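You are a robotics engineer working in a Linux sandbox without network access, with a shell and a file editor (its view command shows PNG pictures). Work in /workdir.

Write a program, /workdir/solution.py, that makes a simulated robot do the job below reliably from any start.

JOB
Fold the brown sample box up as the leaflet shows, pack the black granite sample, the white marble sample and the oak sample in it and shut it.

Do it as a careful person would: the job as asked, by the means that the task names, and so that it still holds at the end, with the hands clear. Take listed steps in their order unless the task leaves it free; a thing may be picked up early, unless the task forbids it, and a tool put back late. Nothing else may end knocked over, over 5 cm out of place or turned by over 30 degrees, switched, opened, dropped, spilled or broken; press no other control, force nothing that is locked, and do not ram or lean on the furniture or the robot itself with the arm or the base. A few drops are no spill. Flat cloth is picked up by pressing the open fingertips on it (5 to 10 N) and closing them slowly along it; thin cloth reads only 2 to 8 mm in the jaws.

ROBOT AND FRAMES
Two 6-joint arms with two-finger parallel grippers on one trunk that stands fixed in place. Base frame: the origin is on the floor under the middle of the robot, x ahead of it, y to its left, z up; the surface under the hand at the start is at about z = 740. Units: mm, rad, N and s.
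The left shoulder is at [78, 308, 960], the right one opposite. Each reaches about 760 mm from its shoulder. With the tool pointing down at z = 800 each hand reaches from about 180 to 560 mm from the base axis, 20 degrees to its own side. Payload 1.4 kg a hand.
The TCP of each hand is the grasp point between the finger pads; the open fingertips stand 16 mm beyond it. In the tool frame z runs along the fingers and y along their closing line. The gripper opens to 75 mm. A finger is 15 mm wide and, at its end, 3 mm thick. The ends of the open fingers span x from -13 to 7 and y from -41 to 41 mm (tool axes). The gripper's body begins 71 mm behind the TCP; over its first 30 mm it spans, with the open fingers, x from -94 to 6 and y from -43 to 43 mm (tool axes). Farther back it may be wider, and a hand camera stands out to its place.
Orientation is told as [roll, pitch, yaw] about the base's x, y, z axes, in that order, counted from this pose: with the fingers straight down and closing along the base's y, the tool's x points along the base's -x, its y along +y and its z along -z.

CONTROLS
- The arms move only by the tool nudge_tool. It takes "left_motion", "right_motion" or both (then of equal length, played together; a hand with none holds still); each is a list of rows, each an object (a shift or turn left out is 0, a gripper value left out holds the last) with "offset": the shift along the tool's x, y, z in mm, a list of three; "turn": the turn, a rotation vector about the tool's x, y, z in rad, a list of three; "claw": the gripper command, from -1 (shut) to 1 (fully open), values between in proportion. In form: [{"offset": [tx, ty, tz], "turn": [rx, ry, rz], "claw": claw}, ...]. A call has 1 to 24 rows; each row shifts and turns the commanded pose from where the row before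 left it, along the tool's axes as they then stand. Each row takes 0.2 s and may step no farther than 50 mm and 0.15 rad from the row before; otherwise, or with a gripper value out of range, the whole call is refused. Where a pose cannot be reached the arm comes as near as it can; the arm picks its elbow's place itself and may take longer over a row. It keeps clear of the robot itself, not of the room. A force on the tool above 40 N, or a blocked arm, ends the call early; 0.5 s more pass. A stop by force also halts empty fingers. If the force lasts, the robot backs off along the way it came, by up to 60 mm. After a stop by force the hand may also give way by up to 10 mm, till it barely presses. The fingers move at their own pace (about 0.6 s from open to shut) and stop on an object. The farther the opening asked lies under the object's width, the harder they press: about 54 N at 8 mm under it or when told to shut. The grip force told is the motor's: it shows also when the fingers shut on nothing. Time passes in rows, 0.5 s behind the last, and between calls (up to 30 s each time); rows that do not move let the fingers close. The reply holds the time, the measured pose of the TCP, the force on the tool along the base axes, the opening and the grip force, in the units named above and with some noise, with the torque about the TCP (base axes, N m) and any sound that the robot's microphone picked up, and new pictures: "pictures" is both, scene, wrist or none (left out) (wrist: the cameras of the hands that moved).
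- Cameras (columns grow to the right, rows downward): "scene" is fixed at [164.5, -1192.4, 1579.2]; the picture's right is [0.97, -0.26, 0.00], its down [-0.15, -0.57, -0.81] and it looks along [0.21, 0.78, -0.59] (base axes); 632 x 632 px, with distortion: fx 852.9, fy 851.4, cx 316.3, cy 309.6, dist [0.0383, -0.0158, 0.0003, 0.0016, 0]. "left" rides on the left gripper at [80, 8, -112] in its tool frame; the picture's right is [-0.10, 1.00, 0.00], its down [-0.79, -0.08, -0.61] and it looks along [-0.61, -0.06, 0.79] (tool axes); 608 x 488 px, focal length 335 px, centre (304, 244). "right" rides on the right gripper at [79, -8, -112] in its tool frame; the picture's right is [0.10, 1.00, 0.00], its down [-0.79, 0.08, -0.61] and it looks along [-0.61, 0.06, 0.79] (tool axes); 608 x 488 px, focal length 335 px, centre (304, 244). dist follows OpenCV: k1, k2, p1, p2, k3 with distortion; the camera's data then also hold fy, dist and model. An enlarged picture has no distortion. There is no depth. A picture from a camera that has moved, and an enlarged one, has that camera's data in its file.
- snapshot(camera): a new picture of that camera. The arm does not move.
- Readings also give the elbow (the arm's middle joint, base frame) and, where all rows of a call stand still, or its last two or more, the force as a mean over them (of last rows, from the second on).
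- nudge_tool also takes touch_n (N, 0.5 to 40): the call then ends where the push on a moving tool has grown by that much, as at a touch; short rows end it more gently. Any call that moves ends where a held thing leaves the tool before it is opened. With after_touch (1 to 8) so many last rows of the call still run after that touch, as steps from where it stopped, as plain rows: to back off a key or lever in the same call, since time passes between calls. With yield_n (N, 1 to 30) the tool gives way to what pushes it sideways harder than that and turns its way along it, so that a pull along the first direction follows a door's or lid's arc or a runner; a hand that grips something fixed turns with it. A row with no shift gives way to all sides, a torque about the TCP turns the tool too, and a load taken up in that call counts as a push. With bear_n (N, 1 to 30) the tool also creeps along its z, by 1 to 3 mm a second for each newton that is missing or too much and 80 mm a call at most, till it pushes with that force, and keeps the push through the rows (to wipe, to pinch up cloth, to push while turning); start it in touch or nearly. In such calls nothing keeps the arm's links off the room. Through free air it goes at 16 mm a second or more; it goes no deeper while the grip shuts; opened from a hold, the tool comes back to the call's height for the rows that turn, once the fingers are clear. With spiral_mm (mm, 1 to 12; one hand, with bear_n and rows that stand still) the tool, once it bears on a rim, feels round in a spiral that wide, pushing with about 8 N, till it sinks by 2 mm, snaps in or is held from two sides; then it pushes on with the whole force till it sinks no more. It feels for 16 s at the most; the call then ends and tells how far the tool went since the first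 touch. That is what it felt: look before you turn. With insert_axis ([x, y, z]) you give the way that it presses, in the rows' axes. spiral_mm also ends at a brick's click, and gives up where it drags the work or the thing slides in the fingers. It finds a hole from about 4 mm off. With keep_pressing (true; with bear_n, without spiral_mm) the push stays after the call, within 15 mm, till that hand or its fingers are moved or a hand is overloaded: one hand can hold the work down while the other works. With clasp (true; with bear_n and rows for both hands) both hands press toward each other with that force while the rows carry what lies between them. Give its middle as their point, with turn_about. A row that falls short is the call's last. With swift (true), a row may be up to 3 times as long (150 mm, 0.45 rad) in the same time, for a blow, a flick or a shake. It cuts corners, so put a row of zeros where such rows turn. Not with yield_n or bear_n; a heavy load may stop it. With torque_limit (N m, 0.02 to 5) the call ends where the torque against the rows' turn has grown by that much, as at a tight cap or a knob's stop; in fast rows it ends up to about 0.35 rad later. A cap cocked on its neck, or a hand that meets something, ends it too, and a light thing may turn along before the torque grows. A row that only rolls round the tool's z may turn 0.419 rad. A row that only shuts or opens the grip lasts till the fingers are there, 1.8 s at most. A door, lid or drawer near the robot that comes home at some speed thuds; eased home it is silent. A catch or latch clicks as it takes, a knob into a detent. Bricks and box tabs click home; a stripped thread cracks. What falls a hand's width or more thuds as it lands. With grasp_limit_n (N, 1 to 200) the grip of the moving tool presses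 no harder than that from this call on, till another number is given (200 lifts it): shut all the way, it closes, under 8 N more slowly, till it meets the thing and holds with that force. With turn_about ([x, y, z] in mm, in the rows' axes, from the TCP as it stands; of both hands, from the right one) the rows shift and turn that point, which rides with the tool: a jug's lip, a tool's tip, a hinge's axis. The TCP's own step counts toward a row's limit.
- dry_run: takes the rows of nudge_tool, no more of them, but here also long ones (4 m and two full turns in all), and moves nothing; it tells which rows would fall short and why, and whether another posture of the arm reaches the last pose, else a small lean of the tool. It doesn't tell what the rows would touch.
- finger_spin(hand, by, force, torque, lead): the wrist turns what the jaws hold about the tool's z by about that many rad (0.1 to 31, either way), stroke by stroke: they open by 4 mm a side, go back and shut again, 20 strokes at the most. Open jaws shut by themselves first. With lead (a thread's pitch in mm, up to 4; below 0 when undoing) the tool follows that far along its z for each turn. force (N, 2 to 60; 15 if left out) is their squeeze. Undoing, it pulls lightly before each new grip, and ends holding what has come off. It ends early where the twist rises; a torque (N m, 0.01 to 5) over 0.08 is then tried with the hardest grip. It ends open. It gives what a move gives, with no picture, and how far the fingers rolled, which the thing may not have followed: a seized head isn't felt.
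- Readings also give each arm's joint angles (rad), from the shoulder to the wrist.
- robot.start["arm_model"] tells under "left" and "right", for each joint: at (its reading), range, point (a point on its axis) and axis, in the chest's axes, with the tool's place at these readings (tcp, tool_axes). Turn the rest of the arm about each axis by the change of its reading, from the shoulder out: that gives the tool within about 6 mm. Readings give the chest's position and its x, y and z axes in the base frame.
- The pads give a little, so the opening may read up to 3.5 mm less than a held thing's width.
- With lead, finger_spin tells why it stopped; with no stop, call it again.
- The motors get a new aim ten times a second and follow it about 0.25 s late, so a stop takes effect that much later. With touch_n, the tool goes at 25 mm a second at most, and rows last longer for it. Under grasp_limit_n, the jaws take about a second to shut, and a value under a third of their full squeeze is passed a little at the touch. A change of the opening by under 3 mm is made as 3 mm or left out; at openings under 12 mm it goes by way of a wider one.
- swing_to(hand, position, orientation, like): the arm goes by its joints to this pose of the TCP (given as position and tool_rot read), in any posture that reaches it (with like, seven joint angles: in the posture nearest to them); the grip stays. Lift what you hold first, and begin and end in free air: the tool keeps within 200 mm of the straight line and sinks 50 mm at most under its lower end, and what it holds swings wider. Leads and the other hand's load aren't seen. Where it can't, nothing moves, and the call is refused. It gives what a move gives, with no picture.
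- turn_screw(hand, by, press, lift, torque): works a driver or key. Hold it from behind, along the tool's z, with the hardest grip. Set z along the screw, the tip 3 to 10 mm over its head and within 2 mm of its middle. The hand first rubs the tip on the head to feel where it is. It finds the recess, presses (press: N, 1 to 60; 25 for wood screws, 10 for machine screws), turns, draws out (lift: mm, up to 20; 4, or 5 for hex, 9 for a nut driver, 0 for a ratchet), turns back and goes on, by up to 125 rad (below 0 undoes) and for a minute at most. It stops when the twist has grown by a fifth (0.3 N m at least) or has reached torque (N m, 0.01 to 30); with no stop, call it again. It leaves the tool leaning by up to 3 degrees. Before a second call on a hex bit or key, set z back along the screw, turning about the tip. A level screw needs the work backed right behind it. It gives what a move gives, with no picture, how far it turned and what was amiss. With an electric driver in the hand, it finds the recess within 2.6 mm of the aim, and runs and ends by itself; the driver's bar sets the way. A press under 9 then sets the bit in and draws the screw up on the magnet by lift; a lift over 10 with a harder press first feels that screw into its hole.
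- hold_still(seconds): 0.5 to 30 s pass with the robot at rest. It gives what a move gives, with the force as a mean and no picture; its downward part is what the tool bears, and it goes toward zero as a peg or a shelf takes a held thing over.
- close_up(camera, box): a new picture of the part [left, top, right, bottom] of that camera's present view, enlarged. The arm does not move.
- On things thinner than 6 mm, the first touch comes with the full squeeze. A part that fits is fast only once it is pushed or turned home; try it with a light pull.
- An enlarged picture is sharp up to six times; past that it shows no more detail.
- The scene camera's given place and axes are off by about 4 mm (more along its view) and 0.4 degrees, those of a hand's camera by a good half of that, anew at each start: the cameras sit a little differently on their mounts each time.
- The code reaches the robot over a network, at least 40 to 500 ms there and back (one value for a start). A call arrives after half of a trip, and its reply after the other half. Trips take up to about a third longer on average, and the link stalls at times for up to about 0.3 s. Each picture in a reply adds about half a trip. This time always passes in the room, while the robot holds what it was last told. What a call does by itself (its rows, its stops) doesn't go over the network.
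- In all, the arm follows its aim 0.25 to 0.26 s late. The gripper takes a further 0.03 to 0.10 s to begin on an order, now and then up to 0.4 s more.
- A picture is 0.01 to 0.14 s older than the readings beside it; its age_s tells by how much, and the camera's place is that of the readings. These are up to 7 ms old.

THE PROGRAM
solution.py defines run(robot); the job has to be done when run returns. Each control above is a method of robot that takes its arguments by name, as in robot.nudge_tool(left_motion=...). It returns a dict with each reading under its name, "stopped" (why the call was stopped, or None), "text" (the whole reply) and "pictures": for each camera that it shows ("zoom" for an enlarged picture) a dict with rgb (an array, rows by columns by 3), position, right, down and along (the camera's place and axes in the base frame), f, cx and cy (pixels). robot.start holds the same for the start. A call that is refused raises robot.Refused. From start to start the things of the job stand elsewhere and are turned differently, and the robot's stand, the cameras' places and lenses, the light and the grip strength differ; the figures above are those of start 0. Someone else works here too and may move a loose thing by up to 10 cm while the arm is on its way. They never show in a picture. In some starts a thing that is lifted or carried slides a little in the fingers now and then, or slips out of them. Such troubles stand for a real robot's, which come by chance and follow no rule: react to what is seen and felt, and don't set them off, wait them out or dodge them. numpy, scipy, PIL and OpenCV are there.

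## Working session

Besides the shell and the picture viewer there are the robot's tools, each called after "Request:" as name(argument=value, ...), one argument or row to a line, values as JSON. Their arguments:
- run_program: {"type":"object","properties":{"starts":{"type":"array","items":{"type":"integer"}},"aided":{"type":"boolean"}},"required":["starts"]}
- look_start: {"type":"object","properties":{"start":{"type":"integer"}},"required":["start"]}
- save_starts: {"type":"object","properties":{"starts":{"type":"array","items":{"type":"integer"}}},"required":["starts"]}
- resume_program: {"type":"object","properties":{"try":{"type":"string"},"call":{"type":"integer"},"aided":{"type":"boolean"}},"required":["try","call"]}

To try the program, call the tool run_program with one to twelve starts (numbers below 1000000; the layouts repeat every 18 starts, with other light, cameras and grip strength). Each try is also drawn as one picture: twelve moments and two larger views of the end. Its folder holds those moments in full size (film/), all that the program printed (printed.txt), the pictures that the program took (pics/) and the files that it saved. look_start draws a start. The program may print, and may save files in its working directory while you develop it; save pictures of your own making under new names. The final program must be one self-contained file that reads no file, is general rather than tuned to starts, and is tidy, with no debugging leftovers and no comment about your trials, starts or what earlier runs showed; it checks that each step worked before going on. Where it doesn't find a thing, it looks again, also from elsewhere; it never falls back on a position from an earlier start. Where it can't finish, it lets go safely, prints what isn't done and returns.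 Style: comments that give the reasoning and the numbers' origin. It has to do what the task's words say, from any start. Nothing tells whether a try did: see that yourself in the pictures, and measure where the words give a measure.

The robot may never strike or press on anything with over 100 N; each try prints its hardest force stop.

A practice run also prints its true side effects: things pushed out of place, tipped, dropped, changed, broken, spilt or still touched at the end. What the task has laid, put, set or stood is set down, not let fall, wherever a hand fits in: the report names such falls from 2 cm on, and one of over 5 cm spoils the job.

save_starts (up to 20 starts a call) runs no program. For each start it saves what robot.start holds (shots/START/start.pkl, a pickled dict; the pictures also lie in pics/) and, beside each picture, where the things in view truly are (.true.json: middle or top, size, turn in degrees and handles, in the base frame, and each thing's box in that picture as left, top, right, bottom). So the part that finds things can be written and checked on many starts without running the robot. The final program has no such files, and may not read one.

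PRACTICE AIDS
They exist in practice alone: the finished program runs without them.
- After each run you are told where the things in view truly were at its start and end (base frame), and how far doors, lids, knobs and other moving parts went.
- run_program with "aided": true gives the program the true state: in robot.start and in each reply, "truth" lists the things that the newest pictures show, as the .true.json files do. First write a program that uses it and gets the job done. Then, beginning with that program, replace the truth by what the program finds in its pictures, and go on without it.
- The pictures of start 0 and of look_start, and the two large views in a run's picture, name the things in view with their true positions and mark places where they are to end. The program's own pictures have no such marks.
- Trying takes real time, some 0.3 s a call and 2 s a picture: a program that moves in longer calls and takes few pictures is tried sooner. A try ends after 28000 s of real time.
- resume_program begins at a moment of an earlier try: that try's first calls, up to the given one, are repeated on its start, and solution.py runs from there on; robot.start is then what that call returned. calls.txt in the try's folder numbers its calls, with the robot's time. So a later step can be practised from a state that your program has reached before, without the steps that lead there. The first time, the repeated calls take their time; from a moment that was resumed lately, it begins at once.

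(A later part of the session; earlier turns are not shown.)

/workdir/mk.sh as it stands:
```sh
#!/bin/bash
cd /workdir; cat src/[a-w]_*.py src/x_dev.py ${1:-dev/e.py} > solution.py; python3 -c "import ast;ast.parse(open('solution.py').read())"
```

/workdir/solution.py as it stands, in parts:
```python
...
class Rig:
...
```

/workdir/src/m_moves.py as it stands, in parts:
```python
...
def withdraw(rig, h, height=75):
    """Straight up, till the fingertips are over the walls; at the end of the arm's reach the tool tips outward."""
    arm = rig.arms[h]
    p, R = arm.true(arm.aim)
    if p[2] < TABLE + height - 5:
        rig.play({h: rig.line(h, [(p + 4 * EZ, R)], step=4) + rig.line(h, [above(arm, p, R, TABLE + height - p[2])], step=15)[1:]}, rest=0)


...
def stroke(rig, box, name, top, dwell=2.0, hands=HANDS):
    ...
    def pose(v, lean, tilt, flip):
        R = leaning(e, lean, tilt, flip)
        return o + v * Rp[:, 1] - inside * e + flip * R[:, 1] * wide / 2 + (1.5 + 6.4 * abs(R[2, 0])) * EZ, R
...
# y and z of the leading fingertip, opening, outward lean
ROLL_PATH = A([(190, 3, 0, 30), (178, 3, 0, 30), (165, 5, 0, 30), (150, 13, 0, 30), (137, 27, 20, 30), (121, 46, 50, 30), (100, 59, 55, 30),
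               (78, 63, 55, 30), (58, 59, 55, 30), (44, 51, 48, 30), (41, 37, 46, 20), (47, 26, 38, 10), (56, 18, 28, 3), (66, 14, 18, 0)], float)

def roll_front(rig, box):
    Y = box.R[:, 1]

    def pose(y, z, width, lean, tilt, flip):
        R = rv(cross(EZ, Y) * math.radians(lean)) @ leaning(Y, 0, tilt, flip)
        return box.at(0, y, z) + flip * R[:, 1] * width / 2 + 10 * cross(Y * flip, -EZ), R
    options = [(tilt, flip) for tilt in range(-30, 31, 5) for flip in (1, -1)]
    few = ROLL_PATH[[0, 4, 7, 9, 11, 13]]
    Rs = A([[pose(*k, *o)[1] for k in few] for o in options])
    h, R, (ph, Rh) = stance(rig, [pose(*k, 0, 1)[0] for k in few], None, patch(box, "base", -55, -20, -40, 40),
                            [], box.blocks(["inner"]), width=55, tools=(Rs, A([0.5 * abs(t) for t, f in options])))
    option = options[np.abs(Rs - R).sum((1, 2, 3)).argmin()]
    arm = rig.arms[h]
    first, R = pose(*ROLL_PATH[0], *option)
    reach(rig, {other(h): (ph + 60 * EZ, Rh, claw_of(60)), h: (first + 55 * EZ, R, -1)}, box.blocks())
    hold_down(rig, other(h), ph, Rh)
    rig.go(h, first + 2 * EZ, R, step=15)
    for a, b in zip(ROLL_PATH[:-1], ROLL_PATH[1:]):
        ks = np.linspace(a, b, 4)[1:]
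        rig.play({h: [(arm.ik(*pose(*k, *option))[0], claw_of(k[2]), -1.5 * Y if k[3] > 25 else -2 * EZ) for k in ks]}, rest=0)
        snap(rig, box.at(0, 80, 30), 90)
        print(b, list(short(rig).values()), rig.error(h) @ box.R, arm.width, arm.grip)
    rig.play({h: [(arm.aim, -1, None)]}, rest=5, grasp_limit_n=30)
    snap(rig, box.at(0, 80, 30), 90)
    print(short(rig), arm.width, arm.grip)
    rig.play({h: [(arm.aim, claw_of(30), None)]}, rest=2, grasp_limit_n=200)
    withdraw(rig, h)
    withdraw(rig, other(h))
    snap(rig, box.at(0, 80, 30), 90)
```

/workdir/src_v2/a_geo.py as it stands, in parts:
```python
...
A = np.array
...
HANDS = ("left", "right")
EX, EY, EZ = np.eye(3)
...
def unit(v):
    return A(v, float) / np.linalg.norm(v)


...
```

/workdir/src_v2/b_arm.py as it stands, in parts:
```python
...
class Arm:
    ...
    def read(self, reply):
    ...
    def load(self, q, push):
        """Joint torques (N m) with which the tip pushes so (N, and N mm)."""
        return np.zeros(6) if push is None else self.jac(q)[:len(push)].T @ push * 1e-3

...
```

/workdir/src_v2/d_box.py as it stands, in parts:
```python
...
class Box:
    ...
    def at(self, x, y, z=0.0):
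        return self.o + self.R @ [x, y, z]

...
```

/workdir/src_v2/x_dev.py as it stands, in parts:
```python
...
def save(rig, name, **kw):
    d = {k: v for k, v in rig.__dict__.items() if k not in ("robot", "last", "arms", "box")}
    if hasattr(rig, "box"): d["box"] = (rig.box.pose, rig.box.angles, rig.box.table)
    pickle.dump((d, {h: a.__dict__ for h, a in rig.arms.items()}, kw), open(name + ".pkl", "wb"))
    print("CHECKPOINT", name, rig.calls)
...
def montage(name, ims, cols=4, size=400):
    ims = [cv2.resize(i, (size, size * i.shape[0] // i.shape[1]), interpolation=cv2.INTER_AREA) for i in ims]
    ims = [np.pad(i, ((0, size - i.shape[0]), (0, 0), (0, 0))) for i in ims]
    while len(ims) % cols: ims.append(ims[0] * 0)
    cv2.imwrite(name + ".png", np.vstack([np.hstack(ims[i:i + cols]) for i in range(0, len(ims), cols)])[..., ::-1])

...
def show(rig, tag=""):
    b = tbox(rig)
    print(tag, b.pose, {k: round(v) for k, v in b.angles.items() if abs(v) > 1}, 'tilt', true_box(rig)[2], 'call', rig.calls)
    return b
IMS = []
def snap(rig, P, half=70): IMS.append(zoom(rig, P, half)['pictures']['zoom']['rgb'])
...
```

Request:
resume_program(
  try="036_start16",
  call=190,
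  aided=true,
)

```text
start 16: the program ran to its end; ended at 429 s after 40 calls; force stops 0; side effects: ws box inner is still touched; picture: runs/037_start16/film.png
truly, at the start (base frame, mm): brown sample box middle [401.0, -45.0, 741.0], turned -164.0 degrees; black granite sample middle [381.0, 309.0, 762.0], turned -100.0 degrees; brown sample box inside top [402.0, -46.0, 743.0], turned -164.0 degrees; white marble sample middle [464.0, 290.0, 762.0], turned -107.0 degrees; oak sample middle [547.0, 270.0, 762.0], turned -101.0 degrees; sample board middle [464.0, 290.0, 746.0], turned -103.0 degrees; brown sample box right front ear middle [261.0, 27.0, 741.0], turned to -0.0 degrees (shut 90.0, open 0.0); brown sample box right side middle [291.0, -76.0, 741.0], turned to 0.0 degrees (shut 90.0, open 0.0); brown sample box inner wall middle [358.0, 108.0, 741.0], turned to 0.0 degrees (shut 90.0, open 0.0); brown sample box front wall middle [373.0, 57.0, 741.0], turned to -0.0 degrees (shut 90.0, open 0.0); brown sample box wall top middle [365.0, 82.0, 741.0], turned to -0.0 degrees (shut 90.0, open 0.0); brown sample box left front ear middle [483.0, 90.0, 741.0], turned to -0.0 degrees (shut 90.0, open 0.0); brown sample box right back ear middle [319.0, -177.0, 741.0], turned to 0.0 degrees (shut 90.0, open 0.0); brown sample box back wall middle [430.0, -146.0, 741.0], turned to -0.0 degrees (shut 90.0, open 0.0); brown sample box left side middle [512.0, -13.0, 741.0], turned to 0.0 degrees (shut 90.0, open 0.0); brown sample box right lid wing middle [357.0, -274.0, 741.0], turned to 0.0 degrees (shut 90.0, open 0.0)
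truly, at the end (base frame, mm): brown sample box middle [398.0, -65.0, 741.0], turned -163.0 degrees; black granite sample middle [381.0, 309.0, 762.0], turned -100.0 degrees; brown sample box inside top [398.0, -67.0, 743.0], turned -163.0 degrees; white marble sample middle [464.0, 290.0, 762.0], turned -107.0 degrees; oak sample middle [547.0, 270.0, 762.0], turned -101.0 degrees; brown sample box inner wall middle [370.0, 29.0, 811.0], turned to 47.4 degrees (shut 90.0, open 0.0); brown sample box wall top middle [368.0, 36.0, 786.0], turned to 2.0 degrees (shut 90.0, open 0.0); brown sample box front wall middle [371.0, 24.0, 762.0], turned to 62.4 degrees (shut 90.0, open 0.0); brown sample box right front ear middle [306.0, -5.0, 772.0], turned to 79.4 degrees (shut 90.0, open 0.0); brown sample box left front ear middle [442.0, 33.0, 772.0], turned to 84.5 degrees (shut 90.0, open 0.0); brown sample box left back ear middle [491.0, -123.0, 771.0], turned to 81.3 degrees (shut 90.0, open 0.0); brown sample box right back ear middle [351.0, -172.0, 771.0], turned to 65.9 degrees (shut 90.0, open 0.0); brown sample box left side middle [492.0, -37.0, 764.0], turned to 74.2 degrees (shut 90.0, open 0.0); brown sample box back wall middle [428.0, -166.0, 741.0], turned to -0.0 degrees (shut 90.0, open 0.0); brown sample box right side middle [303.0, -93.0, 764.0], turned to 72.9 degrees (shut 90.0, open 0.0); brown sample box lid middle [456.0, -262.0, 741.0], turned to 0.0 degrees (shut 90.0, open 0.0)
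truly, parts that move: brown sample box right front ear turns from 90 (shut) to 0 (open) degrees: -0 at the start, -0 to 125.9 on the way, 79.4 at the end; brown sample box right side turns from 90 (shut) to 0 (open) degrees: 0 at the start, 0 to 78 on the way, 72.9 at the end; brown sample box inner wall turns from 90 (shut) to 0 (open) degrees: 0 at the start, -0.1 to 85.3 on the way, 47.4 at the end; brown sample box front wall turns from 90 (shut) to 0 (open) degrees: -0 at the start, -0.1 to 96.5 on the way, 62.4 at the end; brown sample box wall top turns from 90 (shut) to 0 (open) degrees: -0 at the start, -1.1 to 13.4 on the way, 2 at the end; brown sample box left front ear turns from 90 (shut) to 0 (open) degrees: -0 at the start, -0 to 123.6 on the way, 84.5 at the end; brown sample box right back ear turns from 90 (shut) to 0 (open) degrees: 0 at the start, 0 to 128.2 on the way, 65.9 at the end; brown sample box back wall turns from 90 (shut) to 0 (open) degrees: -0 at the start, -0 to -0 on the way, -0 at the end
stance left 4 [ 0.   4.3 36.4]
ANCHOR left [ 0.2  2.  -6.8] [1.4 1.1 0.7]
[178.   3.   0.  30.] [14, 72, 84, 82, 71, 76, 66] [ 2.7  0.8 -0. ] 0.0 34.8
[165.   5.   0.  30.] [-1, 12, 72, 84, 82, 71, 76, 66] [ 2.9 13.3 -4.6] 0.0 34.6
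[150.  13.   0.  30.] [-1, 13, 72, 84, 82, 71, 76, 66] [  1.7  27.5 -10.8] 0.0 35.2
[137.  27.  20.  30.] [4, 27, 72, 84, 81, 71, 75, 66] [-1.7 27.2 -9.7] 19.8 0.0
[121.  46.  50.  30.] [4, 13, 53, 72, 84, 81, 71, 75, 66] [-3.4 16.8 -5. ] 50.0 0.0
[100.  59.  55.  30.] [19, 13, 72, 72, 84, 81, 71, 75, 66] [-1.9 12.6 -5.6] 55.2 0.1
[78. 63. 55. 30.] [40, 12, 85, 72, 84, 81, 71, 75, 66] [-1.1  7.1 -3.1] 55.2 0.0
[58. 59. 55. 30.] [63, 11, 85, 72, 86, 81, 70, 89, 66] [0.1 2.9 1.9] 55.5 0.0
[44. 51. 48. 30.] [84, 9, 79, 73, 107, 81, 72, 110, 66] [ 1.5 -5.2  7.7] 47.0 0.1
[41. 37. 46. 20.] [96, 9, 77, 77, 122, 81, 77, 124, 66] [  2.6 -14.   14.9] 47.2 0.9
[47. 26. 38. 10.] [96, 8, 78, 78, 122, 81, 77, 125, 66] [  2.3 -19.1  24.8] 37.8 0.0
[56. 18. 28.  3.] [96, 8, 79, 78, 123, 81, 78, 124, 66] [  2.  -21.1  32.2] 29.5 8.5
[66. 14. 18.  0.] [96, 8, 79, 78, 124, 81, 78, 124, 66] [  2.4 -21.9  36.9] 20.0 9.7
{'front': 96, 'top': 9, 'inner': 70, 'far side': 75, 'far front ear': 117, 'far back ear': 81, 'near side': 77, 'near front ear': 122, 'near back ear': 66} 0.0 4.8
 [400.4 -61.7  17.3] {'front': 62, 'top': 2, 'inner': 47, 'flap': 30, 'far side': 74, 'far front ear': 84, 'far back ear': 81, 'near side': 73, 'near front ear': 79, 'near back ear': 66} tilt 0 call 230
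CHECKPOINT e 230
97.4116473197937 1.666126088
```

View /workdir/runs/037_start16/m.png

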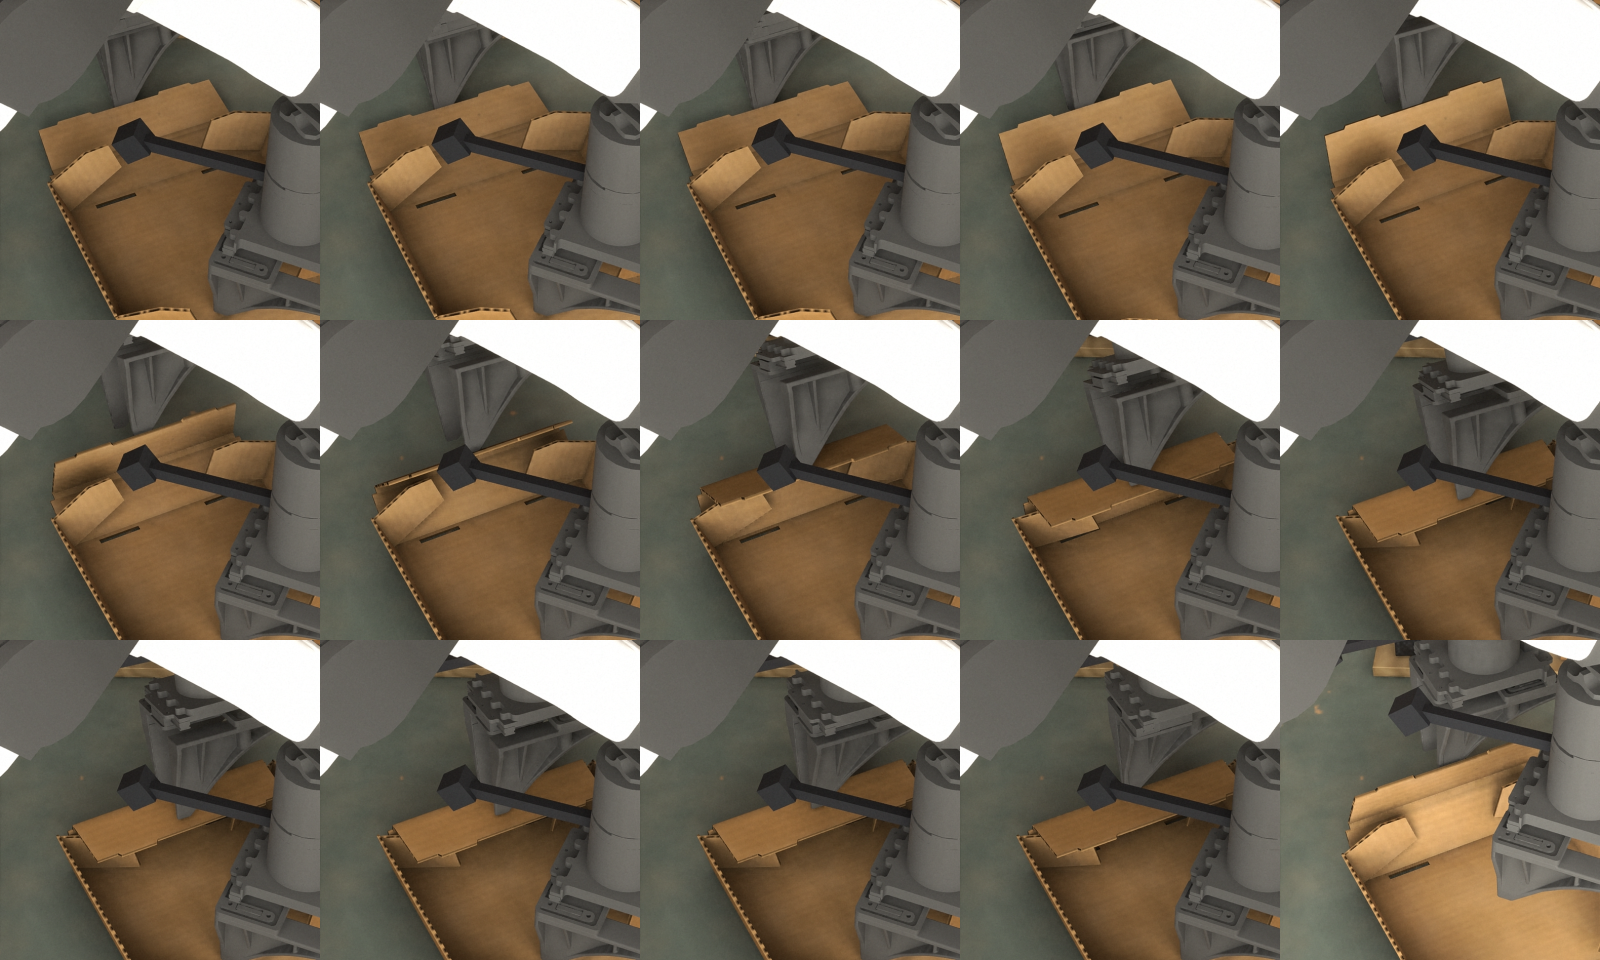

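```bash
cd /workdir
python3 - <<'E'
s=open('src/m_moves.py').read()
i=s.index('ROLL_PATH = '); j=s.index('def roll_front')
s=s[:i]+'''ROLL_PATH = A([(188, 5, 0, 38), (166, 7, 0, 38), (158, 24, 0, 38), (145, 43, 0, 38), (125, 61, 40, 38), (101, 73, 55, 38), (76, 75, 55, 38),
               (55, 70, 55, 35), (47, 57, 46, 35), (49, 46, 39, 25), (54, 36, 31, 15), (62, 28, 22, 5), (70, 24, 14, 0)], float)


'''+s[j:]
s=s.replace('''-1.5 * Y if k[3] > 25 else -2 * EZ) for k in ks]''','''1.2 * box.R @ unit([0, *(b - a)[:2]]) if k[3] > 30 else -2 * EZ) for k in ks]''')
open('src/m_moves.py','w').write(s)
E
cat > dev/e.py <<'E'
import time
def run(robot):
    rig,kw=load(robot,'036_start16/d')
    t=time.time()
    stroke(rig,rig.box,'inner',75)
    for h in HANDS: withdraw(rig,h)
    box=show(rig)
    save(rig,'d')
    try: roll_front(rig,box)
    finally: montage('m',IMS,5,320)
    show(rig)
    save(rig,'e')
    print(time.time()-t,time.process_time())
E
./mk.sh
```

```text
(no output)
```

Request:
resume_program(
  try="036_start16",
  call=190,
  aided=true,
)

```text
start 16: the program crashed; ended at 407 s after 9 calls; force stops 0; side effects: none; picture: runs/038_start16/film.png
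truly, at the start (base frame, mm): brown sample box middle [401.0, -45.0, 741.0], turned -164.0 degrees; black granite sample middle [381.0, 309.0, 762.0], turned -100.0 degrees; brown sample box inside top [402.0, -46.0, 743.0], turned -164.0 degrees; white marble sample middle [464.0, 290.0, 762.0], turned -107.0 degrees; oak sample middle [547.0, 270.0, 762.0], turned -101.0 degrees; sample board middle [464.0, 290.0, 746.0], turned -103.0 degrees; brown sample box right front ear middle [261.0, 27.0, 741.0], turned to -0.0 degrees (shut 90.0, open 0.0); brown sample box right side middle [291.0, -76.0, 741.0], turned to 0.0 degrees (shut 90.0, open 0.0); brown sample box inner wall middle [358.0, 108.0, 741.0], turned to 0.0 degrees (shut 90.0, open 0.0); brown sample box front wall middle [373.0, 57.0, 741.0], turned to -0.0 degrees (shut 90.0, open 0.0); brown sample box wall top middle [365.0, 82.0, 741.0], turned to -0.0 degrees (shut 90.0, open 0.0); brown sample box left front ear middle [483.0, 90.0, 741.0], turned to -0.0 degrees (shut 90.0, open 0.0); brown sample box right back ear middle [319.0, -177.0, 741.0], turned to 0.0 degrees (shut 90.0, open 0.0); brown sample box back wall middle [430.0, -146.0, 741.0], turned to -0.0 degrees (shut 90.0, open 0.0); brown sample box left side middle [512.0, -13.0, 741.0], turned to 0.0 degrees (shut 90.0, open 0.0); brown sample box right lid wing middle [357.0, -274.0, 741.0], turned to 0.0 degrees (shut 90.0, open 0.0)
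truly, at the end (base frame, mm): brown sample box middle [390.0, -24.0, 742.0], turned -166.0 degrees; black granite sample middle [381.0, 309.0, 762.0], turned -100.0 degrees; brown sample box inside top [390.0, -25.0, 743.0], turned -166.0 degrees; white marble sample middle [464.0, 290.0, 762.0], turned -107.0 degrees; oak sample middle [547.0, 270.0, 762.0], turned -101.0 degrees; brown sample box inner wall middle [352.0, 128.0, 752.0], turned to 25.4 degrees (shut 90.0, open 0.0); brown sample box wall top middle [358.0, 105.0, 742.0], turned to 0.1 degrees (shut 90.0, open 0.0); brown sample box right front ear middle [299.0, 42.0, 773.0], turned to 75.4 degrees (shut 90.0, open 0.0); brown sample box front wall middle [364.0, 79.0, 741.0], turned to -0.0 degrees (shut 90.0, open 0.0); brown sample box left front ear middle [439.0, 72.0, 773.0], turned to 84.3 degrees (shut 90.0, open 0.0); brown sample box right side middle [293.0, -48.0, 764.0], turned to 71.0 degrees (shut 90.0, open 0.0); brown sample box left side middle [486.0, 0.0, 764.0], turned to 71.8 degrees (shut 90.0, open 0.0); sample board middle [464.0, 290.0, 746.0], turned -103.0 degrees; brown sample box right back ear middle [337.0, -128.0, 772.0], turned to 66.1 degrees (shut 90.0, open 0.0); brown sample box left back ear middle [481.0, -85.0, 772.0], turned to 81.6 degrees (shut 90.0, open 0.0); brown sample box back wall middle [415.0, -126.0, 742.0], turned to -0.0 degrees (shut 90.0, open 0.0)
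truly, parts that move: brown sample box right front ear turns from 90 (shut) to 0 (open) degrees: -0 at the start, -0 to 75.5 on the way, 75.4 at the end; brown sample box right side turns from 90 (shut) to 0 (open) degrees: 0 at the start, 0 to 71 on the way, 71 at the end; brown sample box inner wall turns from 90 (shut) to 0 (open) degrees: 0 at the start, 0 to 56.9 on the way, 25.4 at the end; brown sample box front wall turns from 90 (shut) to 0 (open) degrees: -0 at the start, -0 to -0 on the way, -0 at the end; brown sample box wall top turns from 90 (shut) to 0 (open) degrees: -0 at the start, -0 to 12.9 on the way, 0.1 at the end; brown sample box left front ear turns from 90 (shut) to 0 (open) degrees: -0 at the start, -0 to 84.4 on the way, 84.3 at the end; brown sample box right back ear turns from 90 (shut) to 0 (open) degrees: 0 at the start, 0 to 66.2 on the way, 66.1 at the end; brown sample box back wall turns from 90 (shut) to 0 (open) degrees: -0 at the start, -0 to -0 on the way, -0 at the end
inner r 8 (15, -5, 1, -44) w75 g0 u-22 l-2 a16|w65 g7 u-18 l-1 a17|w54 g0 u-20 l44 a57| 25.4 [ 1.   7.  -0.2]
 [392.4 -20.7  14.8] {'inner': 25, 'flap': 30, 'far side': 72, 'far front ear': 84, 'far back ear': 82, 'near side': 71, 'near front ear': 75, 'near back ear': 66} tilt 0 call 199
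CHECKPOINT d 199
Traceback (most recent call last):
  File "solution.py", line 971, in run
    try: roll_front(rig,box)
         ~~~~~~~~~~^^^^^^^^^
  File "solution.py", line 848, in roll_front
    few = ROLL_PATH[[0, 4, 7, 9, 11, 13]]
          ~~~~~~~~~^^^^^^^^^^^^^^^^^^^^^^
IndexError: index 13 is out of bounds for axis 0 with size 13

During handling of the above exception, another exception occurred:

Traceback (most recent call last):
  File "solution.py", line 972, in run
    finally: montage('m',IMS,5,320)
             ~~~~~~~^^^^^^^^^^^^^^^
  File "solution.py", line 935, in montage
    cv2.imwrite(name + ".png", np.vstack([np.hstack(ims[i:i + cols]) for i in range(0, len(ims), cols)])[..., ::-1])
                               ~~~~~~~~~^^^^^^^^^^^^^^^^^^^^^^^^^^^^^^^^^^^^^^^^^^^^^^^^^^^^^^^^^^^^^^^^
ValueError: need at least one array to concatenate
```

```bash
cd /workdir && sed -i 's/ROLL_PATH\[\[0, 4, 7, 9, 11, 13\]\]/ROLL_PATH[::2]/' src/m_moves.py && cat > dev/smoke.py <<'E'
# kinematic smoke test of solution.py: perfect tracking, nothing moves
import sys,os,pickle
src=open('/workdir/solution.py').read()
os.makedirs('/tmp/smoke',exist_ok=True); os.chdir('/tmp/smoke')
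exec(compile(src,'/workdir/solution.py','exec'))
class FR:
    class Refused(Exception): pass
    def __init__(s,n): s.start=pickle.load(open(f'/workdir/shots/{n}/start.pkl','rb'))
def call(self,name,**kw):
    self.calls+=1
    for a in self.arms.values():
        a.q=a.aim.copy(); a.width=(a.claw+1)*37.5
    p=self.robot.start['pictures']
    return dict(stopped=None,text='',pictures=dict(p,zoom=p['scene']))
Rig.call=call
def tbox(rig,pic=True): return rig.box
def true_box(rig): return rig.box.pose,rig.box.pose[2],0
run(FR(int(sys.argv[1]) if len(sys.argv)>1 else 16))
E
cat > dev/e.py <<'E'
import time
def run(robot):
    rig,kw=load(robot,'038_start16/d')
    t=time.time()
    try: roll_front(rig,rig.box)
    finally: montage('m',IMS,5,320)
    show(rig)
    save(rig,'e')
    print(time.time()-t,time.process_time())
E
./mk.sh && python3 dev/smoke.py | tail -4
```

```text
{} 0.0 0.0
 [392.4 -20.7  14.8] {'inner': 25, 'flap': 30, 'far side': 72, 'far front ear': 84, 'far back ear': 82, 'near side': 71, 'near front ear': 75, 'near back ear': 66} tilt 0 call 234
CHECKPOINT e 234
0.49687957763671875 1.03503928
```

Request:
resume_program(
  try="038_start16",
  call=199,
  aided=true,
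)

```text
start 16: the program ran to its end; ended at 441 s after 38 calls; force stops 0; side effects: ws box inner is still touched; picture: runs/039_start16/film.png
truly, at the start (base frame, mm): brown sample box middle [401.0, -45.0, 741.0], turned -164.0 degrees; black granite sample middle [381.0, 309.0, 762.0], turned -100.0 degrees; brown sample box inside top [402.0, -46.0, 743.0], turned -164.0 degrees; white marble sample middle [464.0, 290.0, 762.0], turned -107.0 degrees; oak sample middle [547.0, 270.0, 762.0], turned -101.0 degrees; sample board middle [464.0, 290.0, 746.0], turned -103.0 degrees; brown sample box right front ear middle [261.0, 27.0, 741.0], turned to -0.0 degrees (shut 90.0, open 0.0); brown sample box right side middle [291.0, -76.0, 741.0], turned to 0.0 degrees (shut 90.0, open 0.0); brown sample box inner wall middle [358.0, 108.0, 741.0], turned to 0.0 degrees (shut 90.0, open 0.0); brown sample box front wall middle [373.0, 57.0, 741.0], turned to -0.0 degrees (shut 90.0, open 0.0); brown sample box wall top middle [365.0, 82.0, 741.0], turned to -0.0 degrees (shut 90.0, open 0.0); brown sample box left front ear middle [483.0, 90.0, 741.0], turned to -0.0 degrees (shut 90.0, open 0.0); brown sample box right back ear middle [319.0, -177.0, 741.0], turned to 0.0 degrees (shut 90.0, open 0.0); brown sample box back wall middle [430.0, -146.0, 741.0], turned to -0.0 degrees (shut 90.0, open 0.0); brown sample box left side middle [512.0, -13.0, 741.0], turned to 0.0 degrees (shut 90.0, open 0.0); brown sample box right lid wing middle [357.0, -274.0, 741.0], turned to 0.0 degrees (shut 90.0, open 0.0)
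truly, at the end (base frame, mm): brown sample box middle [397.0, -52.0, 741.0], turned -166.0 degrees; black granite sample middle [381.0, 309.0, 762.0], turned -100.0 degrees; brown sample box inside top [398.0, -54.0, 743.0], turned -166.0 degrees; white marble sample middle [464.0, 290.0, 762.0], turned -107.0 degrees; oak sample middle [547.0, 270.0, 762.0], turned -101.0 degrees; brown sample box inner wall middle [374.0, 37.0, 814.0], turned to 32.3 degrees (shut 90.0, open 0.0); brown sample box wall top middle [373.0, 44.0, 789.0], turned to 5.8 degrees (shut 90.0, open 0.0); brown sample box front wall middle [375.0, 35.0, 764.0], turned to 69.9 degrees (shut 90.0, open 0.0); brown sample box right front ear middle [303.0, 8.0, 775.0], turned to 83.1 degrees (shut 90.0, open 0.0); brown sample box left front ear middle [450.0, 45.0, 775.0], turned to 85.0 degrees (shut 90.0, open 0.0); brown sample box left back ear middle [493.0, -112.0, 774.0], turned to 81.4 degrees (shut 90.0, open 0.0); brown sample box right back ear middle [342.0, -158.0, 773.0], turned to 66.0 degrees (shut 90.0, open 0.0); brown sample box back wall middle [423.0, -154.0, 741.0], turned to -0.0 degrees (shut 90.0, open 0.0); brown sample box left side middle [496.0, -27.0, 763.0], turned to 64.2 degrees (shut 90.0, open 0.0); brown sample box right side middle [298.0, -77.0, 763.0], turned to 63.7 degrees (shut 90.0, open 0.0); brown sample box lid middle [448.0, -251.0, 741.0], turned to 0.0 degrees (shut 90.0, open 0.0)
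truly, parts that move: brown sample box right front ear turns from 90 (shut) to 0 (open) degrees: -0 at the start, -0 to 147.1 on the way, 83.1 at the end; brown sample box right side turns from 90 (shut) to 0 (open) degrees: 0 at the start, 0 to 72.7 on the way, 63.7 at the end; brown sample box inner wall turns from 90 (shut) to 0 (open) degrees: 0 at the start, 0 to 58.6 on the way, 32.3 at the end; brown sample box front wall turns from 90 (shut) to 0 (open) degrees: -0 at the start, -0 to 106.5 on the way, 69.9 at the end; brown sample box wall top turns from 90 (shut) to 0 (open) degrees: -0 at the start, -0 to 17.1 on the way, 5.8 at the end; brown sample box left front ear turns from 90 (shut) to 0 (open) degrees: -0 at the start, -0 to 147.2 on the way, 85 at the end; brown sample box right back ear turns from 90 (shut) to 0 (open) degrees: 0 at the start, 0 to 66.2 on the way, 66 at the end; brown sample box back wall turns from 90 (shut) to 0 (open) degrees: -0 at the start, -0 to 0.3 on the way, -0 at the end
stance left 4 [ 0.   4.3 39.8]
ANCHOR left [-1.3  2.5 -5.6] [2.1 1.6 0.7]
[166.   7.   0.  38.] [28, 72, 84, 82, 71, 75, 66] [ 0.3  4.5 -1.3] 0.0 39.3
[158.  24.   0.  38.] [6, 5, 37, 72, 84, 82, 71, 75, 66] [1.2 2.8 0.9] 0.0 38.3
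[145.  43.   0.  38.] [14, 8, 42, 72, 84, 82, 71, 75, 66] [ 1.   4.3 -1.7] 0.0 38.8
[125.  61.  40.  38.] [31, 10, 47, 72, 84, 82, 71, 75, 66] [ 0.7  6.4 -2.2] 39.2 0.1
[101.  73.  55.  38.] [55, 10, 47, 72, 84, 82, 71, 75, 66] [-0.3  2.2  2.3] 55.2 0.1
[76. 75. 55. 38.] [76, 9, 45, 72, 84, 82, 69, 84, 66] [ 0.  -0.   3.2] 55.2 0.0
[55. 70. 55. 35.] [93, 8, 42, 72, 100, 82, 69, 101, 66] [ 0.  -2.3  3.9] 55.2 0.1
[47. 57. 46. 35.] [97, 12, 51, 71, 114, 82, 72, 111, 66] [-0.1  0.   6.6] 46.2 0.6
[49. 46. 39. 25.] [97, 14, 54, 72, 114, 82, 72, 113, 66] [ 0.2 -3.8 14.9] 38.0 0.1
[54. 36. 31. 15.] [97, 14, 57, 72, 116, 82, 73, 115, 66] [ 0.1 -7.8 22.4] 32.5 4.8
[62. 28. 22.  5.] [99, 15, 59, 72, 124, 82, 72, 127, 66] [  0.7 -10.5  26.9] 22.5 0.2
[70. 24. 14.  0.] [103, 16, 58, 70, 141, 82, 70, 142, 66] [  1.1 -16.8  28.5] 14.2 2.9
{'front': 103, 'top': 16, 'inner': 55, 'far side': 68, 'far front ear': 139, 'far back ear': 82, 'near side': 68, 'near front ear': 139, 'near back ear': 66} 0.0 22.4
 [399.4 -48.7  15.1] {'front': 70, 'top': 6, 'inner': 32, 'flap': 30, 'far side': 64, 'far front ear': 85, 'far back ear': 81, 'near side': 64, 'near front ear': 83, 'near back ear': 66} tilt 0 call 237
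CHECKPOINT e 237
93.82543325424194 1.156455916
```

```bash
cd /workdir
python3 - <<'E'
s=open('src/m_moves.py').read()
i=s.index('ROLL_PATH = '); j=s.index('def roll_front')
s=s[:i]+'''ROLL_PATH = A([(188, 5, 0, 38), (168, 7, 0, 38), (161, 24, 0, 38), (150, 43, 0, 38), (131, 62, 40, 38), (105, 72, 55, 38), (80, 71, 55, 38),
               (65, 63, 55, 35), (58, 53, 55, 30), (58, 44, 52, 25), (61, 36, 46, 15), (63, 31, 36, 10), (65, 27, 24, 5), (70, 24, 14, 0)], float)


'''+s[j:]
s=s.replace("if k[3] > 30 else","if k[3] > 35 else")
open('src/m_moves.py','w').write(s)
E
./mk.sh && python3 dev/smoke.py | tail -1
```

```text
0.4506962299346924 0.988374476
```

Request:
resume_program(
  try="038_start16",
  call=199,
  aided=true,
)

```text
start 16: the program ran to its end; ended at 442 s after 40 calls; force stops 0; side effects: ws box inner is still touched; picture: runs/040_start16/film.png
truly, at the start (base frame, mm): brown sample box middle [401.0, -45.0, 741.0], turned -164.0 degrees; black granite sample middle [381.0, 309.0, 762.0], turned -100.0 degrees; brown sample box inside top [402.0, -46.0, 743.0], turned -164.0 degrees; white marble sample middle [464.0, 290.0, 762.0], turned -107.0 degrees; oak sample middle [547.0, 270.0, 762.0], turned -101.0 degrees; sample board middle [464.0, 290.0, 746.0], turned -103.0 degrees; brown sample box right front ear middle [261.0, 27.0, 741.0], turned to -0.0 degrees (shut 90.0, open 0.0); brown sample box right side middle [291.0, -76.0, 741.0], turned to 0.0 degrees (shut 90.0, open 0.0); brown sample box inner wall middle [358.0, 108.0, 741.0], turned to 0.0 degrees (shut 90.0, open 0.0); brown sample box front wall middle [373.0, 57.0, 741.0], turned to -0.0 degrees (shut 90.0, open 0.0); brown sample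 box wall top middle [365.0, 82.0, 741.0], turned to -0.0 degrees (shut 90.0, open 0.0); brown sample box left front ear middle [483.0, 90.0, 741.0], turned to -0.0 degrees (shut 90.0, open 0.0); brown sample box right back ear middle [319.0, -177.0, 741.0], turned to 0.0 degrees (shut 90.0, open 0.0); brown sample box back wall middle [430.0, -146.0, 741.0], turned to -0.0 degrees (shut 90.0, open 0.0); brown sample box left side middle [512.0, -13.0, 741.0], turned to 0.0 degrees (shut 90.0, open 0.0); brown sample box right lid wing middle [357.0, -274.0, 741.0], turned to 0.0 degrees (shut 90.0, open 0.0)
truly, at the end (base frame, mm): brown sample box middle [398.0, -60.0, 742.0], turned -166.0 degrees; black granite sample middle [381.0, 309.0, 762.0], turned -100.0 degrees; brown sample box inside top [398.0, -62.0, 743.0], turned -166.0 degrees; white marble sample middle [464.0, 290.0, 762.0], turned -107.0 degrees; oak sample middle [547.0, 270.0, 762.0], turned -101.0 degrees; brown sample box inner wall middle [373.0, 38.0, 812.0], turned to 35.9 degrees (shut 90.0, open 0.0); brown sample box wall top middle [373.0, 41.0, 787.0], turned to 1.9 degrees (shut 90.0, open 0.0); brown sample box front wall middle [376.0, 29.0, 763.0], turned to 63.5 degrees (shut 90.0, open 0.0); brown sample box right front ear middle [308.0, 4.0, 773.0], turned to 79.6 degrees (shut 90.0, open 0.0); brown sample box left front ear middle [447.0, 35.0, 773.0], turned to 84.5 degrees (shut 90.0, open 0.0); brown sample box left side middle [494.0, -37.0, 764.0], turned to 72.1 degrees (shut 90.0, open 0.0); brown sample box left back ear middle [489.0, -122.0, 772.0], turned to 81.5 degrees (shut 90.0, open 0.0); brown sample box right side middle [302.0, -84.0, 764.0], turned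 to 72.3 degrees (shut 90.0, open 0.0); brown sample box back wall middle [423.0, -163.0, 741.0], turned to -0.0 degrees (shut 90.0, open 0.0); brown sample box right back ear middle [346.0, -165.0, 771.0], turned to 66.0 degrees (shut 90.0, open 0.0); brown sample box lid middle [447.0, -260.0, 741.0], turned to 0.0 degrees (shut 90.0, open 0.0)
truly, parts that move: brown sample box right front ear turns from 90 (shut) to 0 (open) degrees: -0 at the start, -0 to 125.2 on the way, 79.6 at the end; brown sample box right side turns from 90 (shut) to 0 (open) degrees: 0 at the start, 0 to 73.3 on the way, 72.3 at the end; brown sample box inner wall turns from 90 (shut) to 0 (open) degrees: 0 at the start, 0 to 62.8 on the way, 35.9 at the end; brown sample box front wall turns from 90 (shut) to 0 (open) degrees: -0 at the start, -0 to 98 on the way, 63.5 at the end; brown sample box wall top turns from 90 (shut) to 0 (open) degrees: -0 at the start, -0 to 14.8 on the way, 1.9 at the end; brown sample box left front ear turns from 90 (shut) to 0 (open) degrees: -0 at the start, -0 to 125.3 on the way, 84.5 at the end; brown sample box right back ear turns from 90 (shut) to 0 (open) degrees: 0 at the start, 0 to 66.1 on the way, 66 at the end; brown sample box back wall turns from 90 (shut) to 0 (open) degrees: -0 at the start, -0 to 0.3 on the way, -0 at the end
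stance left 3 [ 2.5  0.7 32.7]
ANCHOR left [-0.5  2.2 -6. ] [0.7 1.3 0.1]
[168.   7.   0.  38.] [26, 72, 84, 82, 71, 75, 66] [ 2.5  4.5 -1. ] 0.0 39.3
[161.  24.   0.  38.] [6, 4, 35, 72, 84, 82, 71, 75, 66] [2.9 2.6 0.2] 0.0 38.3
[150.  43.   0.  38.] [15, 7, 40, 72, 84, 82, 71, 75, 66] [ 3.1  2.1 -0.9] 0.0 38.8
[131.  62.  40.  38.] [31, 9, 44, 72, 84, 82, 71, 75, 66] [ 2.3  4.9 -2.6] 39.5 0.1
[105.  72.  55.  38.] [51, 10, 49, 72, 84, 82, 71, 75, 66] [ 1.3  3.9 -0.8] 55.2 0.0
[80. 71. 55. 38.] [75, 9, 45, 72, 84, 82, 69, 83, 66] [ 2.5 -0.2  3.8] 55.2 0.1
[65. 63. 55. 35.] [88, 9, 45, 72, 93, 82, 69, 95, 66] [ 3.  -3.5  7.3] 55.5 1.0
[58. 53. 55. 30.] [96, 10, 50, 72, 108, 82, 71, 108, 66] [ 2.5 -6.9 10.8] 55.5 1.0
[58. 44. 52. 25.] [96, 13, 53, 71, 112, 82, 72, 111, 66] [ 2.6 -9.  15.9] 52.8 0.9
[61. 36. 46. 15.] [97, 14, 55, 72, 114, 82, 73, 113, 66] [  2.3 -12.3  22.5] 46.0 0.7
[63. 31. 36. 10.] [96, 14, 58, 73, 115, 82, 73, 114, 66] [  2.  -14.5  26.1] 36.0 0.2
[65. 27. 24.  5.] [97, 14, 60, 74, 117, 82, 73, 120, 66] [  2.7 -13.5  28.7] 24.5 2.0
[70. 24. 14.  0.] [98, 15, 60, 73, 123, 82, 73, 124, 66] [  2.6 -14.3  30.8] 13.8 0.1
{'front': 97, 'top': 14, 'inner': 63, 'far side': 73, 'far front ear': 121, 'far back ear': 82, 'near side': 73, 'near front ear': 122, 'near back ear': 66} 0.0 2.1
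 [400.4 -56.7  14.6] {'front': 64, 'top': 2, 'inner': 36, 'flap': 30, 'far side': 72, 'far front ear': 84, 'far back ear': 82, 'near side': 72, 'near front ear': 80, 'near back ear': 66} tilt 0 call 239
CHECKPOINT e 239
94.06598949432373 1.10589097
```

```bash
cd /workdir && grep -h "ear': -\|ear\": -" runs/0[23]*/printed.txt | cut -c1-250 | head -8
python3 - <<'E'
s=open('src/m_moves.py').read()
i=s.index('ROLL_PATH = '); j=s.index('def roll_front')
s=s[:i]+'''ROLL_PATH = A([(188, 5, 0, 38, 0, 0), (168, 7, 0, 38, -1, 0), (161, 24, 0, 38, -.5, 1), (150, 43, 0, 33, -.7, 1), (131, 62, 40, 20, -1, .7), (105, 74, 55, 0, -1, 0),
               (84, 71, 55, -8, -.5, -1), (72, 63, 55, -8, 0, -2.5), (64, 53, 55, -8, 0, -4), (62, 47, 55, -8, 0, -7), (62, 42, 52, -5, 0, -10), (62, 36, 46, 0, 0, -6),
               (63, 31, 36, 0, 0, -3), (65, 27, 24, 0, 0, -3), (70, 24, 14, 0, 0, -2)], float)


'''+s[j:]
s=s.replace("1.2 * box.R @ unit([0, *(b - a)[:2]]) if k[3] > 35 else -2 * EZ)","box.R @ [0, *k[4:]])").replace("def pose(y, z, width, lean, tilt, flip)","def pose(y, z, width, lean, fy, fz, tilt, flip)")
s=s.replace('''        snap(rig, box.at(0, 80, 30), 90)
        print(b,''','''        if b[0] > 110: continue
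        snap(rig, box.at(0, 80, 30), 90)
        print(b,''')
open('src/m_moves.py','w').write(s)
E
./mk.sh && python3 dev/smoke.py | tail -1
```

```text
 [389.4 -33.7  14.6] {'flap': 30, 'far side': 76, 'near side': 72, 'near front ear': -1, 'near back ear': -1} tilt 0 call 128
 swept far front ear {'far side': 66, 'far front ear': 153, 'near back ear': -1} [ 6.2  3.4 -0.4]
 swept near front ear {'near side': 65, 'near front ear': 138, 'near back ear': -1} [ 2.   0.2 -3.2]
0.5281553268432617 1.052817453
```

Request:
resume_program(
  try="038_start16",
  call=199,
  aided=true,
)

```text
start 16: the program ran to its end; ended at 445 s after 38 calls; force stops 0; side effects: ws box inner is still touched; picture: runs/041_start16/film.png
truly, at the start (base frame, mm): brown sample box middle [401.0, -45.0, 741.0], turned -164.0 degrees; black granite sample middle [381.0, 309.0, 762.0], turned -100.0 degrees; brown sample box inside top [402.0, -46.0, 743.0], turned -164.0 degrees; white marble sample middle [464.0, 290.0, 762.0], turned -107.0 degrees; oak sample middle [547.0, 270.0, 762.0], turned -101.0 degrees; sample board middle [464.0, 290.0, 746.0], turned -103.0 degrees; brown sample box right front ear middle [261.0, 27.0, 741.0], turned to -0.0 degrees (shut 90.0, open 0.0); brown sample box right side middle [291.0, -76.0, 741.0], turned to 0.0 degrees (shut 90.0, open 0.0); brown sample box inner wall middle [358.0, 108.0, 741.0], turned to 0.0 degrees (shut 90.0, open 0.0); brown sample box front wall middle [373.0, 57.0, 741.0], turned to -0.0 degrees (shut 90.0, open 0.0); brown sample box wall top middle [365.0, 82.0, 741.0], turned to -0.0 degrees (shut 90.0, open 0.0); brown sample box left front ear middle [483.0, 90.0, 741.0],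 turned to -0.0 degrees (shut 90.0, open 0.0); brown sample box right back ear middle [319.0, -177.0, 741.0], turned to 0.0 degrees (shut 90.0, open 0.0); brown sample box back wall middle [430.0, -146.0, 741.0], turned to -0.0 degrees (shut 90.0, open 0.0); brown sample box left side middle [512.0, -13.0, 741.0], turned to 0.0 degrees (shut 90.0, open 0.0); brown sample box right lid wing middle [357.0, -274.0, 741.0], turned to 0.0 degrees (shut 90.0, open 0.0)
truly, at the end (base frame, mm): brown sample box middle [392.0, -34.0, 741.0], turned -166.0 degrees; black granite sample middle [381.0, 309.0, 762.0], turned -100.0 degrees; brown sample box inside top [393.0, -36.0, 743.0], turned -166.0 degrees; white marble sample middle [464.0, 290.0, 762.0], turned -107.0 degrees; oak sample middle [547.0, 270.0, 762.0], turned -101.0 degrees; brown sample box inner wall middle [374.0, 40.0, 811.0], turned to 52.6 degrees (shut 90.0, open 0.0); brown sample box wall top middle [371.0, 55.0, 791.0], turned to 3.3 degrees (shut 90.0, open 0.0); brown sample box front wall middle [372.0, 50.0, 765.0], turned to 77.8 degrees (shut 90.0, open 0.0); brown sample box right front ear middle [305.0, 27.0, 772.0], turned to 85.4 degrees (shut 90.0, open 0.0); brown sample box left back ear middle [482.0, -97.0, 771.0], turned to 81.5 degrees (shut 90.0, open 0.0); brown sample box left front ear middle [441.0, 61.0, 772.0], turned to 85.7 degrees (shut 90.0, open 0.0); brown sample box back wall middle [418.0, -136.0, 741.0], turned to 0.0 degrees (shut 90.0, open 0.0); brown sample box right back ear middle [341.0, -138.0, 771.0], turned to 66.1 degrees (shut 90.0, open 0.0); brown sample box left side middle [487.0, -11.0, 764.0], turned to 74.8 degrees (shut 90.0, open 0.0);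 brown sample box right side middle [297.0, -58.0, 764.0], turned to 73.4 degrees (shut 90.0, open 0.0); brown sample box lid middle [442.0, -233.0, 741.0], turned to 0.0 degrees (shut 90.0, open 0.0)
truly, parts that move: brown sample box right front ear turns from 90 (shut) to 0 (open) degrees: -0 at the start, -0 to 129.7 on the way, 85.4 at the end; brown sample box right side turns from 90 (shut) to 0 (open) degrees: 0 at the start, 0 to 79.7 on the way, 73.4 at the end; brown sample box inner wall turns from 90 (shut) to 0 (open) degrees: 0 at the start, 0 to 79.9 on the way, 52.6 at the end; brown sample box front wall turns from 90 (shut) to 0 (open) degrees: -0 at the start, -0 to 95.3 on the way, 77.8 at the end; brown sample box wall top turns from 90 (shut) to 0 (open) degrees: -0 at the start, -0 to 12.9 on the way, 3.3 at the end; brown sample box left front ear turns from 90 (shut) to 0 (open) degrees: -0 at the start, -0 to 124.8 on the way, 85.7 at the end; brown sample box right back ear turns from 90 (shut) to 0 (open) degrees: 0 at the start, 0 to 66.1 on the way, 66.1 at the end; brown sample box back wall turns from 90 (shut) to 0 (open) degrees: -0 at the start, -0 to 0.1 on the way, 0 at the end
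stance left 4 [ 0.   4.3 30.4]
ANCHOR left [-0.2  2.5 -6.6] [2.5 1.5 1.4]
[105.  74.  55.   0.  -1.   0.] [56, 9, 47, 72, 84, 82, 71, 76, 66] [ 0.5 -3.   1.5] 55.0 0.0
[84.  71.  55.  -8.  -0.5 -1. ] [61, 12, 54, 72, 84, 82, 70, 78, 66] [0.3 6.2 4.8] 55.0 0.0
[72.  63.  55.  -8.   0.  -2.5] [60, 13, 74, 72, 84, 82, 70, 77, 66] [-0.7 11.1  5.2] 55.0 0.0
[64. 53. 55. -8.  0. -4.] [70, 12, 79, 72, 88, 82, 69, 92, 66] [-0.4  8.  10.3] 55.0 0.0
[62. 47. 55. -8.  0. -7.] [93, 11, 79, 78, 121, 82, 77, 126, 66] [  0.4 -11.9   5.5] 55.2 0.1
[ 62.  42.  52.  -5.   0. -10.] [95, 11, 79, 79, 124, 82, 79, 129, 66] [  0.8 -13.9   9.2] 52.2 0.1
[62. 36. 46.  0.  0. -6.] [95, 11, 79, 80, 124, 82, 79, 129, 66] [  0.7 -14.4  14.9] 45.2 0.4
[63. 31. 36.  0.  0. -3.] [95, 11, 79, 80, 124, 82, 80, 130, 66] [  0.7 -15.1  18.9] 36.0 0.1
[65. 27. 24.  0.  0. -3.] [95, 10, 80, 80, 124, 82, 80, 124, 66] [  0.1 -11.1  24.1] 25.5 5.9
[70. 24. 14.  0.  0. -2.] [95, 11, 79, 80, 125, 82, 80, 125, 66] [-1.  -7.3 27.8] 15.8 10.1
{'front': 95, 'top': 11, 'inner': 71, 'far side': 76, 'far front ear': 116, 'far back ear': 82, 'near side': 79, 'near front ear': 125, 'near back ear': 66} 0.0 0.6
 [394.4 -30.7  14.7] {'front': 78, 'top': 3, 'inner': 53, 'flap': 30, 'far side': 75, 'far front ear': 86, 'far back ear': 82, 'near side': 73, 'near front ear': 86, 'near back ear': 66} tilt 0 call 237
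CHECKPOINT e 237
104.74255394935608 1.100050712
```

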